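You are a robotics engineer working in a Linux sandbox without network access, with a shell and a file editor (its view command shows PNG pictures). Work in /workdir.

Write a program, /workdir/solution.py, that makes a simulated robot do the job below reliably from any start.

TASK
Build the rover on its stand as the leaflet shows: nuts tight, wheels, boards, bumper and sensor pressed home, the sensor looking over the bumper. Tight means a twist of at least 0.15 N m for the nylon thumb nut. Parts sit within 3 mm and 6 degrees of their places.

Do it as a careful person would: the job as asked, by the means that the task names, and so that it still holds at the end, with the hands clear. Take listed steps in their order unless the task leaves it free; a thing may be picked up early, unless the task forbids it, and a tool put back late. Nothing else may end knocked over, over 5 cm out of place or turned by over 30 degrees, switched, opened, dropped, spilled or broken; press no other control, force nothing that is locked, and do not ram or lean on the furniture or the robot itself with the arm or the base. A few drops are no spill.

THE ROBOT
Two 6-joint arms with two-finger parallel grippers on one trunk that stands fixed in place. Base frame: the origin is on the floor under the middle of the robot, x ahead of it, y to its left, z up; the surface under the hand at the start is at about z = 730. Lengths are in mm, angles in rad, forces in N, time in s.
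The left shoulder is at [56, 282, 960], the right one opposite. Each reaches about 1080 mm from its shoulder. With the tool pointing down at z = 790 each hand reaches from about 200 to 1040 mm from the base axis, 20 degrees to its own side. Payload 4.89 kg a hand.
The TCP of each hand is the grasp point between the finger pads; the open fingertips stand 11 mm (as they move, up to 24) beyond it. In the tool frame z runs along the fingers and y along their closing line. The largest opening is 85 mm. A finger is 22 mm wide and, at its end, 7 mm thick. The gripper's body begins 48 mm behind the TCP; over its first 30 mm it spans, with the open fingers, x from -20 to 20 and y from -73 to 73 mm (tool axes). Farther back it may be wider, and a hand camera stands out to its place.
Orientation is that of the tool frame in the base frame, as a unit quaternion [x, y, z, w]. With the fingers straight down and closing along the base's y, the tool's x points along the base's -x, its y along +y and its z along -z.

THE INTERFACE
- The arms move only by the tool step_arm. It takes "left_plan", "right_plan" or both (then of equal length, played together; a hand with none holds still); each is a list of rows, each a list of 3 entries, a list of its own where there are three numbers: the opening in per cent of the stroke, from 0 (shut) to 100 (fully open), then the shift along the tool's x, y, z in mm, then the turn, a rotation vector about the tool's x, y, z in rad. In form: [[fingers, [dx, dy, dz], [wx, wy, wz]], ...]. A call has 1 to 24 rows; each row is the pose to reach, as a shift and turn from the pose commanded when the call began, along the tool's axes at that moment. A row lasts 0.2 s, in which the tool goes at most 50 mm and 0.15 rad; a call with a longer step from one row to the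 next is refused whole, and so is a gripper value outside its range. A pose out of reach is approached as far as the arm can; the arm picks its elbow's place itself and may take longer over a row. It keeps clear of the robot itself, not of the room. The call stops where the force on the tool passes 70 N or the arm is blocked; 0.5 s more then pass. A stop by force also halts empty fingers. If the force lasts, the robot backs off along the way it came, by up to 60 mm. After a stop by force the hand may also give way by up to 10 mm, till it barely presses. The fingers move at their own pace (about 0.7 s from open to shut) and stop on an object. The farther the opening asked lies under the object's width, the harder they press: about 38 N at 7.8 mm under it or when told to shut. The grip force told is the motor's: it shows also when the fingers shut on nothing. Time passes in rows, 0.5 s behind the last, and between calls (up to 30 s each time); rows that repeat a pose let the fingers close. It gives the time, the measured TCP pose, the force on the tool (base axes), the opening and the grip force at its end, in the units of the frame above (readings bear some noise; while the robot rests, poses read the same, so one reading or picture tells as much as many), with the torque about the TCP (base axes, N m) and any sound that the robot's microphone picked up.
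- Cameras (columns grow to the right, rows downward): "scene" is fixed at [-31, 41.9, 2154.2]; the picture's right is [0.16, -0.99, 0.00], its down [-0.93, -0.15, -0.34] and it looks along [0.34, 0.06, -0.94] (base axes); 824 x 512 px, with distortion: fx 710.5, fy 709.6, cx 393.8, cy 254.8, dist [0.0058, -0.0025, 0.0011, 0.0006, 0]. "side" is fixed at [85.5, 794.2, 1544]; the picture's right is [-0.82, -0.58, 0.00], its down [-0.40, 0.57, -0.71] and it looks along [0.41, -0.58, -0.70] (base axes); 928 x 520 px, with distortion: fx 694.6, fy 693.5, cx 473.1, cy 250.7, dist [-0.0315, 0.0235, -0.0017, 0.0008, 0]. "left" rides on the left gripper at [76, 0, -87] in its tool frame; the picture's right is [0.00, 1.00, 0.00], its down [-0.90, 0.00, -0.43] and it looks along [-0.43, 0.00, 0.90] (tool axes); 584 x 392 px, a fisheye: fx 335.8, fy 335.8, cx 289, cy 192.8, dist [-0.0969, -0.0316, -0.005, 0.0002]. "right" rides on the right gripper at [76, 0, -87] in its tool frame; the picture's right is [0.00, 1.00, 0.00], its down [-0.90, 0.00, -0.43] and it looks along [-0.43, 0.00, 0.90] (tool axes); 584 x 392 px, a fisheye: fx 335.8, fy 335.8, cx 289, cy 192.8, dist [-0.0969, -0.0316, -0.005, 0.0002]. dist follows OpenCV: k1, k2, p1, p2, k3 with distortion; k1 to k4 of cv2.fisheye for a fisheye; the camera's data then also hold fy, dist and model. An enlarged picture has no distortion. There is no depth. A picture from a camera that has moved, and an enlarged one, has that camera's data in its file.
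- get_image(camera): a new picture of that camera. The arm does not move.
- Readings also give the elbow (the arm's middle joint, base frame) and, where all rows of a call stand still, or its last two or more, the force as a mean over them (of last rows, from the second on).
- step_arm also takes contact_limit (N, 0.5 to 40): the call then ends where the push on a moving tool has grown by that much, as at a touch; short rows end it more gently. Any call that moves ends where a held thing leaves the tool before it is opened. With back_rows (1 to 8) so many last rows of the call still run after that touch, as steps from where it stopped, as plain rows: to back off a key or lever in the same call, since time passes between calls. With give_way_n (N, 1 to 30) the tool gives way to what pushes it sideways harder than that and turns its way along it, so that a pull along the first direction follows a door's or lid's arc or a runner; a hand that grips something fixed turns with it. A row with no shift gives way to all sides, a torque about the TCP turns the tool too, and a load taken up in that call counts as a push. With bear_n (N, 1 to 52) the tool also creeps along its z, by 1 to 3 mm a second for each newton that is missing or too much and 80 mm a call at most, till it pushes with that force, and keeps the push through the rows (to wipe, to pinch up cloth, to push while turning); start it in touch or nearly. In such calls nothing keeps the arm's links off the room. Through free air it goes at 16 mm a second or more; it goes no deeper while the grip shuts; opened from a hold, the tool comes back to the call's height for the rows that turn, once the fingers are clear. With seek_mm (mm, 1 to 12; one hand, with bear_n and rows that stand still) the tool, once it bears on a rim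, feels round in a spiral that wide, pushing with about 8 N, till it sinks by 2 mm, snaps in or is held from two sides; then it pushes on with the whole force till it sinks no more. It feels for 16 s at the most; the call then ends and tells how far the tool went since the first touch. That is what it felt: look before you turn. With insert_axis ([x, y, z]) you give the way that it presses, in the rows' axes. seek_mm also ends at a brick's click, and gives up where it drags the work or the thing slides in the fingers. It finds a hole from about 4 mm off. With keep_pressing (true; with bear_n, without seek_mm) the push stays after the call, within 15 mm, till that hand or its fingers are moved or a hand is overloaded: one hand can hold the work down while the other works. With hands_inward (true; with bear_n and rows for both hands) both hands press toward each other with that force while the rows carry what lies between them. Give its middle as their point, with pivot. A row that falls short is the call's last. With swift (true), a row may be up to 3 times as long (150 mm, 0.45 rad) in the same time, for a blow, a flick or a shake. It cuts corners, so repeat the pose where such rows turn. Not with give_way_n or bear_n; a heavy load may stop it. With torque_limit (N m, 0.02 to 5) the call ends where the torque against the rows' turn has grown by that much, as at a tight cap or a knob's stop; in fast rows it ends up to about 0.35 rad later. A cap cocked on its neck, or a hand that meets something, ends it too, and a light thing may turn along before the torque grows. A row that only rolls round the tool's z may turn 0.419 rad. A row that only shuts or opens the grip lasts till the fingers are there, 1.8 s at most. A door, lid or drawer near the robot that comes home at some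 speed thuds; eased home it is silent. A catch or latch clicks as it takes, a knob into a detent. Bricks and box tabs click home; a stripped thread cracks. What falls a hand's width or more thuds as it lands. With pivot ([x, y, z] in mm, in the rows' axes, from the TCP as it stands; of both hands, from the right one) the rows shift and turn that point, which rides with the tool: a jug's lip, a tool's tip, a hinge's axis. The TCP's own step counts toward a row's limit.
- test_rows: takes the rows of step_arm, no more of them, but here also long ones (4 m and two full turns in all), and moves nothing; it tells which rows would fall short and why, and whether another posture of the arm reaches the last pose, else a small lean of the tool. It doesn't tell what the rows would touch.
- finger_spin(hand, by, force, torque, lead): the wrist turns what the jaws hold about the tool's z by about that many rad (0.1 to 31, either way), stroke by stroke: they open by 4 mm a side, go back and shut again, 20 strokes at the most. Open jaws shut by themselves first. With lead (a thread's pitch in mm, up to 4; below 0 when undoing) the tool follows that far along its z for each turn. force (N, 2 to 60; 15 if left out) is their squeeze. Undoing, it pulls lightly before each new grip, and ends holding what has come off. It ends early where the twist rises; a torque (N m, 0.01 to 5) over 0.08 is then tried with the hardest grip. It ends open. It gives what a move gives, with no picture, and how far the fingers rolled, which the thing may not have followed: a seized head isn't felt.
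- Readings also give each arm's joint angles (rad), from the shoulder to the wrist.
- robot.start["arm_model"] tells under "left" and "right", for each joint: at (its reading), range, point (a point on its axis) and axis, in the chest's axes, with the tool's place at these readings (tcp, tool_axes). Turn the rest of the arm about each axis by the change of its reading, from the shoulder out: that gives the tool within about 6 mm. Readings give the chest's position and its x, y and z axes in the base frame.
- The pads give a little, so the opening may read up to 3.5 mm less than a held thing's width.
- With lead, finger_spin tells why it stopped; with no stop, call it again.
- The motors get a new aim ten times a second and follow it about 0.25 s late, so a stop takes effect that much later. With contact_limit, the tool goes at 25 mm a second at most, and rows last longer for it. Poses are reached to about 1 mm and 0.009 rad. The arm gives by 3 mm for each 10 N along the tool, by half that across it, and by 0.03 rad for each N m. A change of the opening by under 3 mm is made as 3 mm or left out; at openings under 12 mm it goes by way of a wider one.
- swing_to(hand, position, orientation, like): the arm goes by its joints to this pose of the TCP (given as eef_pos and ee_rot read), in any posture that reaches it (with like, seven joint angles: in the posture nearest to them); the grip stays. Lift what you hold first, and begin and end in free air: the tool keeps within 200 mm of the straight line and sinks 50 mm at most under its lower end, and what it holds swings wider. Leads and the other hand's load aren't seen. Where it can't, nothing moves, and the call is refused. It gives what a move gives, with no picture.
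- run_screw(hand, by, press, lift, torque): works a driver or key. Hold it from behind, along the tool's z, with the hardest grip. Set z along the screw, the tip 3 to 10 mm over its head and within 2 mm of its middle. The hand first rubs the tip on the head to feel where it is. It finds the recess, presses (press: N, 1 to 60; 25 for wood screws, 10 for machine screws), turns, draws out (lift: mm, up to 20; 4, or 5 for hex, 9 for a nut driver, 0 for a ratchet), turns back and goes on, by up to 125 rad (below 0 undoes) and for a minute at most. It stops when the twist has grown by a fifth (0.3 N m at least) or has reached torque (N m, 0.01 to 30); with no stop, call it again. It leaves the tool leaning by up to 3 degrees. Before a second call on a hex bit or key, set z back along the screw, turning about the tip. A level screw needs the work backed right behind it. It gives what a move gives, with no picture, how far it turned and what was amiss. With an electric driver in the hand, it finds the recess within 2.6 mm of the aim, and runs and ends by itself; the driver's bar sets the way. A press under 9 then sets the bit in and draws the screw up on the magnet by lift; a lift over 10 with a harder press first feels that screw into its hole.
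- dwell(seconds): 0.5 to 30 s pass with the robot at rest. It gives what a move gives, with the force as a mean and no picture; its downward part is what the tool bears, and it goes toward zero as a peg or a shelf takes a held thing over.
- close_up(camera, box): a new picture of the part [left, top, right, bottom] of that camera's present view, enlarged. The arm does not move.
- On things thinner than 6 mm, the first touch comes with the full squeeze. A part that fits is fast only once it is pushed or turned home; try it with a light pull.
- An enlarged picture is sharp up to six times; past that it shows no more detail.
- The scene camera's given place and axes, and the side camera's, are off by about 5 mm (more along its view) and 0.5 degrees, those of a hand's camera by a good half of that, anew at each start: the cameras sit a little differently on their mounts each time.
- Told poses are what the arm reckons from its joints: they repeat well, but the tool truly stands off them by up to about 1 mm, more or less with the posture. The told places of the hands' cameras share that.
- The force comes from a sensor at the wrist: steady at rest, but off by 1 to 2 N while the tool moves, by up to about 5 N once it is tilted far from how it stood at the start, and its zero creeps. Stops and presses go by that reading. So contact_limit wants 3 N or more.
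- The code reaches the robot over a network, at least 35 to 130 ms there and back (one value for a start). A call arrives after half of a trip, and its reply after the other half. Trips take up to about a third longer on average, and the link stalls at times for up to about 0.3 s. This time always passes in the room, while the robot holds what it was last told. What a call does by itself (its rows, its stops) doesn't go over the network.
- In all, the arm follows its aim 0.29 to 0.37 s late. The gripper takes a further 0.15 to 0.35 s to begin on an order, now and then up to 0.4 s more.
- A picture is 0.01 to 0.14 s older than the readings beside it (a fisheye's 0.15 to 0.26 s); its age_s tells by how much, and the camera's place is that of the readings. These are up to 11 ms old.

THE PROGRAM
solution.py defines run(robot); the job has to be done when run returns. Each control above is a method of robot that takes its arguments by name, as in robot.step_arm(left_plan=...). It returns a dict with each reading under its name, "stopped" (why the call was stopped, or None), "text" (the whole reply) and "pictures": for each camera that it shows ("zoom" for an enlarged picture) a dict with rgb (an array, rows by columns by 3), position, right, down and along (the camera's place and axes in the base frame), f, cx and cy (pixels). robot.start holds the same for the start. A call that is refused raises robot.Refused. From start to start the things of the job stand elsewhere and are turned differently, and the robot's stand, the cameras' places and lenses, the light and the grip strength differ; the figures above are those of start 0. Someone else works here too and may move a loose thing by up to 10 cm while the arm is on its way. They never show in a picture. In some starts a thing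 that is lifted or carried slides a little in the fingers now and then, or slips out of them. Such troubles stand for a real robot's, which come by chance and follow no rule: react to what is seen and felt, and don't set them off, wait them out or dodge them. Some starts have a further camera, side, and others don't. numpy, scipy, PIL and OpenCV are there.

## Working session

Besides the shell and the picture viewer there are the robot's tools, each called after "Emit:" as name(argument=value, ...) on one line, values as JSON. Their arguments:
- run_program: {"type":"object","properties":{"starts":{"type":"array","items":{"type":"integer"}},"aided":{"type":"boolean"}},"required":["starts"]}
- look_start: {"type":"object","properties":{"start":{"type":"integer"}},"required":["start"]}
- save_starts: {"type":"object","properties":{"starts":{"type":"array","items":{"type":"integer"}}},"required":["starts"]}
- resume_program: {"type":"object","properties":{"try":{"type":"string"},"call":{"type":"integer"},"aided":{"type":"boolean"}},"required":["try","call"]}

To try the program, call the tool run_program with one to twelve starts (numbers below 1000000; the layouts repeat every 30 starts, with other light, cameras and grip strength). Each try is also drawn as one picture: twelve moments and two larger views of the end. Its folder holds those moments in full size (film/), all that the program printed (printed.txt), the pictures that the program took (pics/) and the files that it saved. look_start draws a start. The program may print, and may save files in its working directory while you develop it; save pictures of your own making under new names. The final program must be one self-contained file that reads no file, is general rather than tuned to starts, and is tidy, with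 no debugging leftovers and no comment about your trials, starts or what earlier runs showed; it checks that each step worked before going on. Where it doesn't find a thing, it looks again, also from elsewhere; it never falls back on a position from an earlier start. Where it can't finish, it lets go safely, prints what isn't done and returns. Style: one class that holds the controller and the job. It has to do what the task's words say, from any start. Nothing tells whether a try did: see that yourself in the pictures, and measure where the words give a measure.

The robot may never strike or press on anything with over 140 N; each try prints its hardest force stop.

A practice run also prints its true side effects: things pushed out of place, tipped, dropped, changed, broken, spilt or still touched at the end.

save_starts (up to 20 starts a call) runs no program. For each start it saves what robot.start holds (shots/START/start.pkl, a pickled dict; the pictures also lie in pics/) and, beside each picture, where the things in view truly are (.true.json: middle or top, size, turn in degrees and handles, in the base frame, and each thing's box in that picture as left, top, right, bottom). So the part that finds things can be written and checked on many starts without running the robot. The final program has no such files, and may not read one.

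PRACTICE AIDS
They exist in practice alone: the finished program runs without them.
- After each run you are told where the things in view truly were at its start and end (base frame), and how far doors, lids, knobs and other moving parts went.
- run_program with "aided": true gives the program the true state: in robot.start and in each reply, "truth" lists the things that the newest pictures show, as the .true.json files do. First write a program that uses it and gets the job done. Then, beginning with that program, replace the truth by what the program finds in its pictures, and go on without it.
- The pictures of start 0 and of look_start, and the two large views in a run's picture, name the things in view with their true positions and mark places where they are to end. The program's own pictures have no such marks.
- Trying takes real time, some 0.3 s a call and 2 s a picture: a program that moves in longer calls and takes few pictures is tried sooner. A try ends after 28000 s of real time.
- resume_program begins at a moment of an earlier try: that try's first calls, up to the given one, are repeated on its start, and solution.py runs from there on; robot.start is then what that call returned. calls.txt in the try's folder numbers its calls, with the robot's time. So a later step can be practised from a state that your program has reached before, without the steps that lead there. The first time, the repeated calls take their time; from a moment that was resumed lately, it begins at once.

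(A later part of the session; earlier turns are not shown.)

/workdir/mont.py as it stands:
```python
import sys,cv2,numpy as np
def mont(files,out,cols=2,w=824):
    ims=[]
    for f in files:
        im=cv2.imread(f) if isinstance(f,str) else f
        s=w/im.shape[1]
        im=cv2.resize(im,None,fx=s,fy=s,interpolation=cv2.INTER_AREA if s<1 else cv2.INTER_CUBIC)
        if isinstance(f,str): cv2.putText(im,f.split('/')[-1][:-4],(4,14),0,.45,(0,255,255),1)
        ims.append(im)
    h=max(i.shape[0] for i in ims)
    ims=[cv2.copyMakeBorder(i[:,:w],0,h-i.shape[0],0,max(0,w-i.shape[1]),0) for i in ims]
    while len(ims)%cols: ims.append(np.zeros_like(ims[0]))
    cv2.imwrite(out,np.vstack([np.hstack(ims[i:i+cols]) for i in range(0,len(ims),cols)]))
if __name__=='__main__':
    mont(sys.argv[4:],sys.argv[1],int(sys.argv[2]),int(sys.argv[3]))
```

View /workdir/v/a.png

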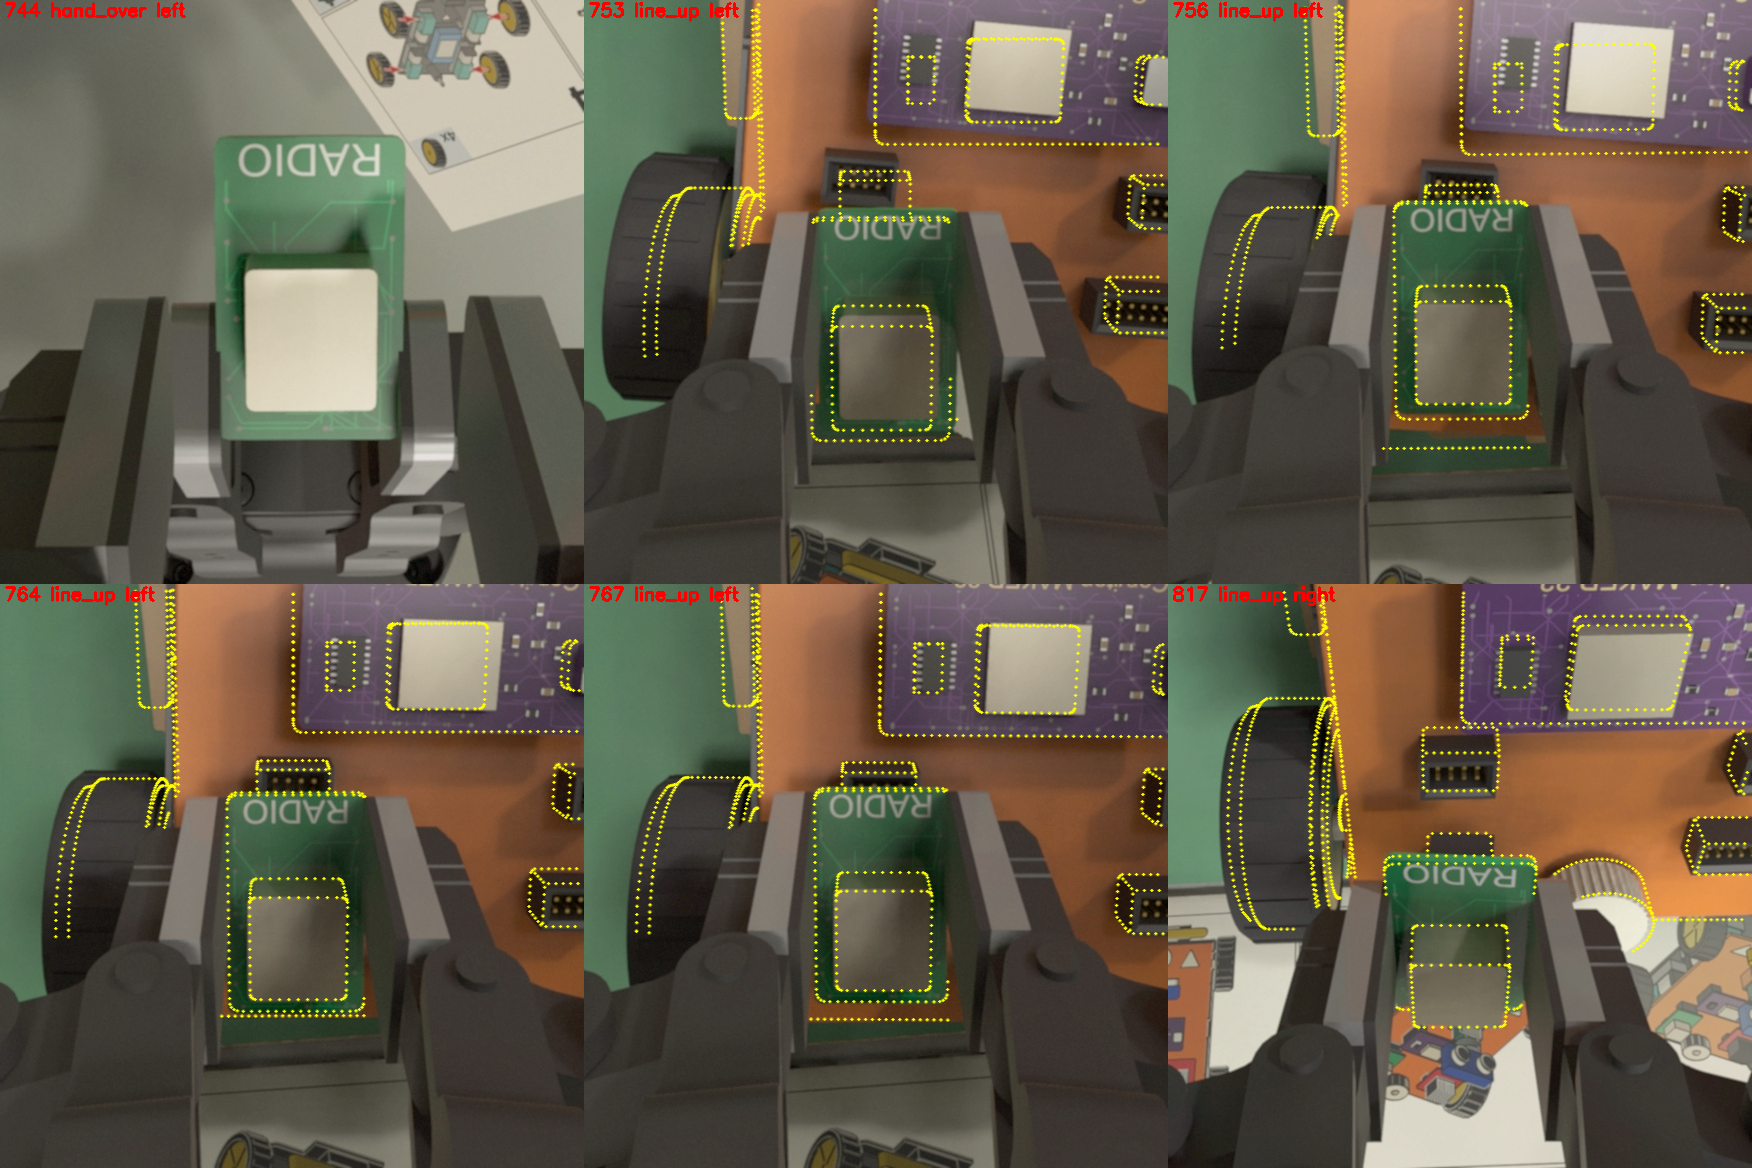

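```bash
cd /workdir; python3 sv.py 025_start31 720,723,726,729,732,740 3 584; sed -n 730,753p runs/025_start31/calls.txt | tr '\n' ';'
```

```text
730 1654.8 s step_arm;731 1655.9 s dwell;732 1656.0 s close_up;733 1659.3 s step_arm;734 1661.0 s step_arm;735 1662.5 s step_arm;736 1664.2 s step_arm;737 1668.0 s step_arm;738 1671.7 s step_arm;739 1672.8 s dwell;740 1672.8 s close_up;741 1676.5 s step_arm;742 1678.2 s step_arm;743 1679.3 s dwell;744 1679.4 s close_up;745 1682.4 s step_arm;746 1683.9 s step_arm;747 1685.3 s step_arm;748 1686.9 s step_arm;749 1688.8 s step_arm;750 1692.5 s step_arm;751 1696.4 s step_arm;752 1697.5 s dwell;753 1697.6 s close_up;
```

View /workdir/v/a.png

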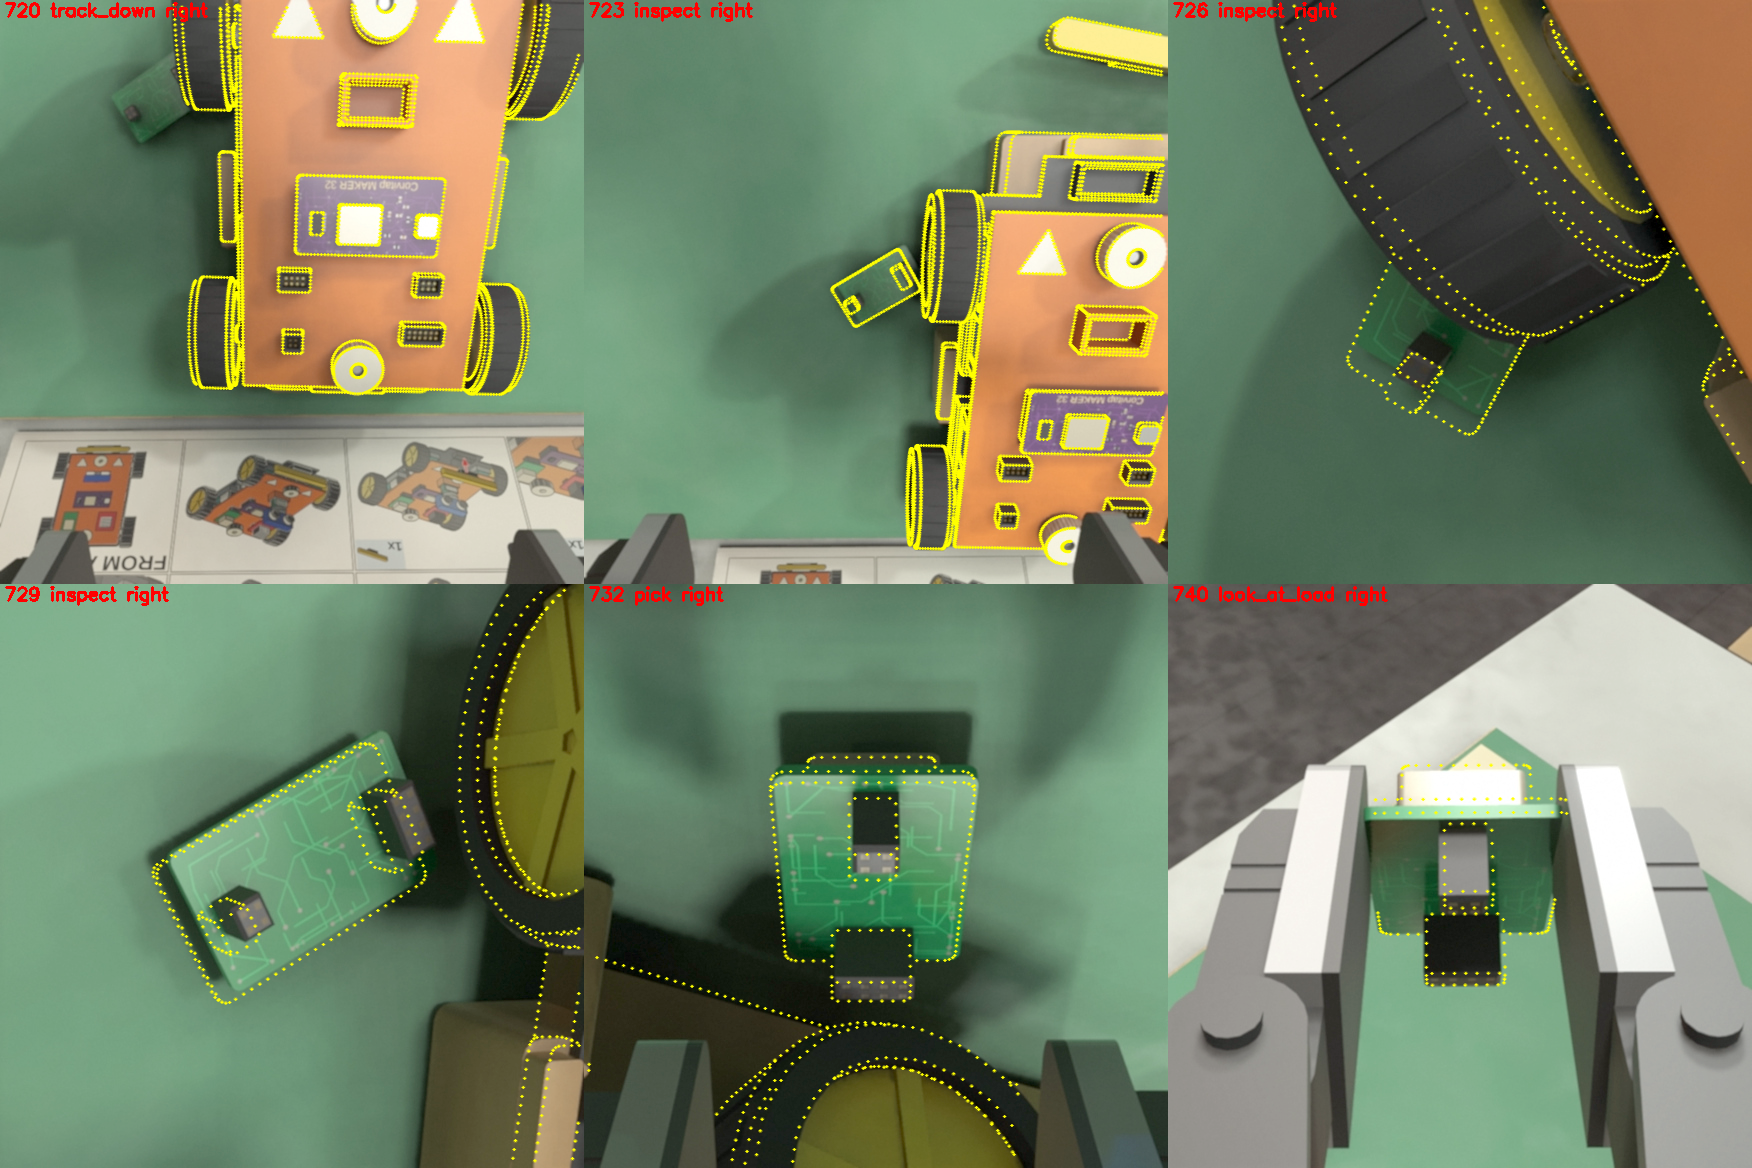

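```bash
cd /workdir; grep -v CHECKPOINT runs/025_start30/trace.txt | awk -F'[[ ]' '$2>=640' | grep -v "twist\|\] nut \|\] off \|hover\|gripped\|rover 0" | cut -c1-190 | head -62; ls runs/025_start30/views | tail -52 | head -12 | tr '\n' ' '; ls runs/025_start29/views | awk '$1>="0745"' | head -6
```

```text
[650 1410] STOP stopped in row 8 (left hand): the torque grew by the amount asked; the commanded pose is now the measured one [ 1.06 54.67]
[668 1437] PLAN controller right cost 0.47 w 32.00 rooms 4.00 4.00 spot [588.88  87.59 799.4 ] z [-0.24  0.09 -0.97] [ 0.02  0.26 -0.97] tip [-0.93  0.    5.58]
[675 1450] STOP stopped in row 4 (right hand): the held thing left the tool; the commanded pose is now the measured one [0.58 0.31]
[676 1452] TROUBLE the controller slipped out of the fingers 
[682 1459] found controller 0.90 [ 678.65 -236.14  747.92] up [-0. -0.  1.]
[691 1471] reconsider controller [0.68 0.3  0.35 0.69 0.68 0.21 0.25 0.3  0.68] [301.  -0.  39. 304. 301. -78. -43.   3. 302.] [-0.02  0.35 -0.   -0.   -0.    0.29] tilt 0.00
[691 1471] PLAN controller right cost 0.47 w 32.00 rooms 4.00 4.00 spot [588.88  87.59 799.4 ] z [-0.24  0.09 -0.97] [ 0.02  0.26 -0.97] tip [-0.93  0.    5.58]
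[700 1493] INJECTED controller [588.83  87.31 834.04] from rover [-26.    57.    59.78]
[700 1493] TROUBLE injected drop of the controller 
[707 1505] found controller 0.79 [622.61 -28.14 747.92] up [0. 0. 1.]
[717 1527] reconsider controller [0.69 0.31 0.36 0.69 0.68 0.26 0.49 0.68 0.22] [303.   4.  47. 300. 298. -24. 151. 298. -58.] [ 0.3   0.05 -0.    0.   -0.    0.29] tilt 0.00
[717 1527] PLAN controller right cost 1.01 w 62.00 rooms 4.00 4.00 shift [ 568.   -168.    741.37] z [-0.  0. -1.] [-0.  0. -1.] tip [ 0.  -0.   2.9]
[726 1550] STOP stopped in row 1 (right hand): the held thing left the tool; the commanded pose is now the measured one [4.81 0.17]
[727 1552] TROUBLE the controller slipped out of the fingers 
[733 1562] found controller 0.84 [ 565.14 -162.38  747.92] up [0. 0. 1.]
[742 1574] reconsider controller [0.6  0.32 0.3  0.6  0.6  0.22 0.6  0.6 ] [250.  17.   2. 246. 246. -63. 248. 243.] [ 0.18  0.06 -0.58  0.03  0.03 -0.01] tilt 0.04
[742 1574] PLAN controller right cost 0.47 w 32.00 rooms 4.00 4.00 spot [588.88  87.59 799.4 ] z [ 0.23  0.12 -0.97] [ 0.02  0.26 -0.97] tip [-0.93  0.    5.58]
[752 1593] load 0.91 0 2 [-0.03 -0.07 -0.   -0.01 -0.05  0.06]
[755 1596] load 0.90 0 2 [ 0.55 -0.18  0.13 -0.01  0.05  0.07]
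[757 1601] in 1.50 [-0.39  0.03 -1.5  -0.14 -0.03 -0.06] [-0.4 -0.1  0.4]
[758 1603] pressed 18  0.50 [-4.8 -2.6 18.1]
[759 1606] pressed 23 snap 1.20 [-5.8 -3.1 22.4]
[765 1616] PLAN receiver right cost 0.60 w 24.00 rooms 4.00 4.00 spot [629.11  52.73 799.14] z [ 0.    0.26 -0.97] [ 0.25 -0.02 -0.97] tip [1.32 0.   4.13]
[775 1637] INJECTED receiver [628.91  52.15 836.83] from rover [-78.76  95.29  62.11]
[775 1637] TROUBLE injected drop of the receiver 
[781 1644] found receiver 0.64 [655.46 -21.95 750.37] up [0. 0. 1.]
[790 1658] reconsider receiver [0.55 0.25 0.32 0.19 0.17 0.14 0.55 0.55 0.25] [ 96. -20.   7. -29. -37. -45.  96.  95. -31.] [ 0.18 -0.34 -0.   -0.    0.   -0.33] tilt 0.00
[790 1658] PLAN receiver right cost 3.76 w 18.00 rooms 2.00 4.00 spot [629.11  52.73 799.14] z [-0.15  0.21 -0.97] [ 0.02  0.26 -0.97] tip [ 4.   -0.12 14.42]
[801 1678] load 0.74 0 2 [ 0.07 -0.17 -0.03  0.01  0.   -0.07]
[804 1682] load 0.80 0 2 [-0.18 -0.05 -0.02 -0.   -0.    0.02]
[806 1685] in 6.92 [ 0.13  0.35 -6.92 -0.24  0.04  0.29] [-0.1  0.  -0.6]
[807 1688] sought 7 1.62 [ 0.03  0.05 -1.62 -0.33 -0.04  0.28] [-1.  -0.5  8.1]
[808 1690] pressed 18 snap 1.40 [-3.7 -2.3 18. ]
[814 1700] PLAN motor driver right cost 0.52 w 30.00 rooms 4.00 4.00 spot [632.73 114.47 799.33] z [ 0.21 -0.14 -0.97] [ 0.25 -0.02 -0.97] tip [1.32 0.   4.13]
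[823 1718] INJECTED motor driver [632.74 114.45 841.06] from rover [-28.01   4.75  67.25]
[823 1718] TROUBLE injected drop of the motor driver 
[830 1730] found motor driver 0.60 [610.48  65.4  814.58] up [ 0.17 -0.02  0.98]
[840 1750] reconsider motor driver [0.6  0.3  0.41 0.61 0.58 0.32 0.52 0.41 0.33] [142.  -1.  55. 145. 136.   8.  99.  59.  13.] [-0.3   0.39  0.9   1.45  4.39  0.76] tilt 0.11
[840 1750] PLAN motor driver right cost 0.37 w 30.00 rooms 4.00 4.00 shift [ 492.   -116.    741.37] z [-0. -0. -1.] [-0. -0. -1.] tip [0.  0.  2.9]
[847 1766] weight [-0.2 -0.1  0.7]
[851 1770] load 0.90 0 2 [-1.18 -0.4  -0.15  0.   -0.02  0.16]
[865 1791] reconsider motor driver [0.66 0.27 0.43 0.66 0.66 0.4  0.38 0.36 0.37] [174. -75.  65. 174. 174.  55.  33.  35.  36.] [-0.17  0.21  0.33 -0.3   0.3  -0.53] tilt 0.00
[865 1791] PLAN motor driver right cost 0.52 w 30.00 rooms 4.00 4.00 spot [632.73 114.47 799.33] z [ 0.24 -0.09 -0.97] [ 0.25 -0.02 -0.97] tip [1.32 0.   4.13]
[876 1810] load 0.92 0 2 [ 0.13  0.05 -0.01  0.07 -0.03 -0.43]
[879 1814] load 0.92 0 2 [ 0.08 -0.51 -0.03  0.06 -0.01 -0.37]
[881 1817] in 6.93 [-0.12 -0.59 -6.93  0.03  0.08 -0.12] [-0.6  0.2  0.4]
[882 1820] sought 7 1.53 [-0.12 -0.39 -1.53 -0.31 -0.37 -0.4 ] [-0.2 -1.9  6.2]
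[883 1822] pressed 18 snap 1.10 [-2.8 -3.1 18. ]
[895 1839] reconsider servo [0.58 0.29 0.47 0.47 0.58 0.47 0.58] [100. -12.  61.  61. 100.  61. 100.] [ 0.13  0.03  0.05 -0.02  0.01  0.77] tilt 0.00
[895 1839] PLAN servo right cost 0.30 w 12.00 rooms 4.00 4.00 spot [545.29  92.17 799.53] z [-0.  0. -1.] [-0.  0. -1.] tip [-0.   0.  15.5]
[902 1851] step_arm {} {'heard': 'thud'}
[903 1858] INJECTED servo [545.19  91.94 850.33] from rover [22.77 30.79 68.68]
[903 1858] TROUBLE injected drop of the servo 
[916 1885] found servo 0.70 [550.63   4.52 747.42] up [-0. -1. -0.]
[926 1915] reconsider servo [0.65 0.12 0.35 0.23 0.22 0.19 0.65 0.41 0.66] [ 84. -53.  16. -17. -17. -28.  84.  26.  86.] [-0.03 -1.15 -0.   -0.   -0.    1.29] tilt 90.00
[926 1915] TROUBLE there is no way to hold the servo 
[938 1951] reconsider servo [0.62 0.13 0.35 0.2  0.22 0.21 0.62 0.49 0.62] [ 78. -51.  18. -20. -19. -23.  77.  45.  76.] [-0.02  0.12 -0.6  -0.74  0.97 -0.84] tilt 91.21
[938 1951] TROUBLE there is no way to hold the servo 
[950 1985] reconsider servo [0.64 0.13 0.35 0.25 0.24 0.21 0.65 0.63 0.38] [ 82. -61.  15.  -8. -18. -23.  84.  80.   2.] [ 0.1   0.2  -1.4   0.08  0.25  0.05] tilt 91.35
[950 1985] TROUBLE there is no way to hold the servo 
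[962 2019] reconsider servo [0.66 0.14 0.36 0.26 0.21 0.19 0.66 0.39 0.64] [ 87. -60.  20.  -6. -26. -27.  87.   4.  83.] [-0.21 -0.04 -1.11 -0.18 -0.02 -0.11] tilt 91.46
[962 2019] TROUBLE there is no way to hold the servo 
0868.pkl 0876.pkl 0879.pkl 0889.pkl 0892.pkl 0895.pkl 0898.pkl 0910.pkl 0913.pkl 0916.pkl 0920.pkl 0923.pkl 0752.pkl
0755.pkl
0758.pkl
0761.pkl
0764.pkl
0765.pkl
```

```bash
cd /workdir; python3 sv.py 025_start30 916n,920,923,926n 2 500; cp v/a.png v/b.png; python3 sv.py 025_start29 752,755r 2 500; python3 - <<'E'
import cv2,numpy as np
a,b=cv2.imread('/workdir/v/a.png'),cv2.imread('/workdir/v/b.png')
h=b.shape[0]; a=np.vstack([a[:,:a.shape[1]//2],a[:,a.shape[1]//2:]])
cv2.imwrite('/workdir/v/a.png',np.hstack([b,a[:h]]))
E
```

```text
(no output)
```

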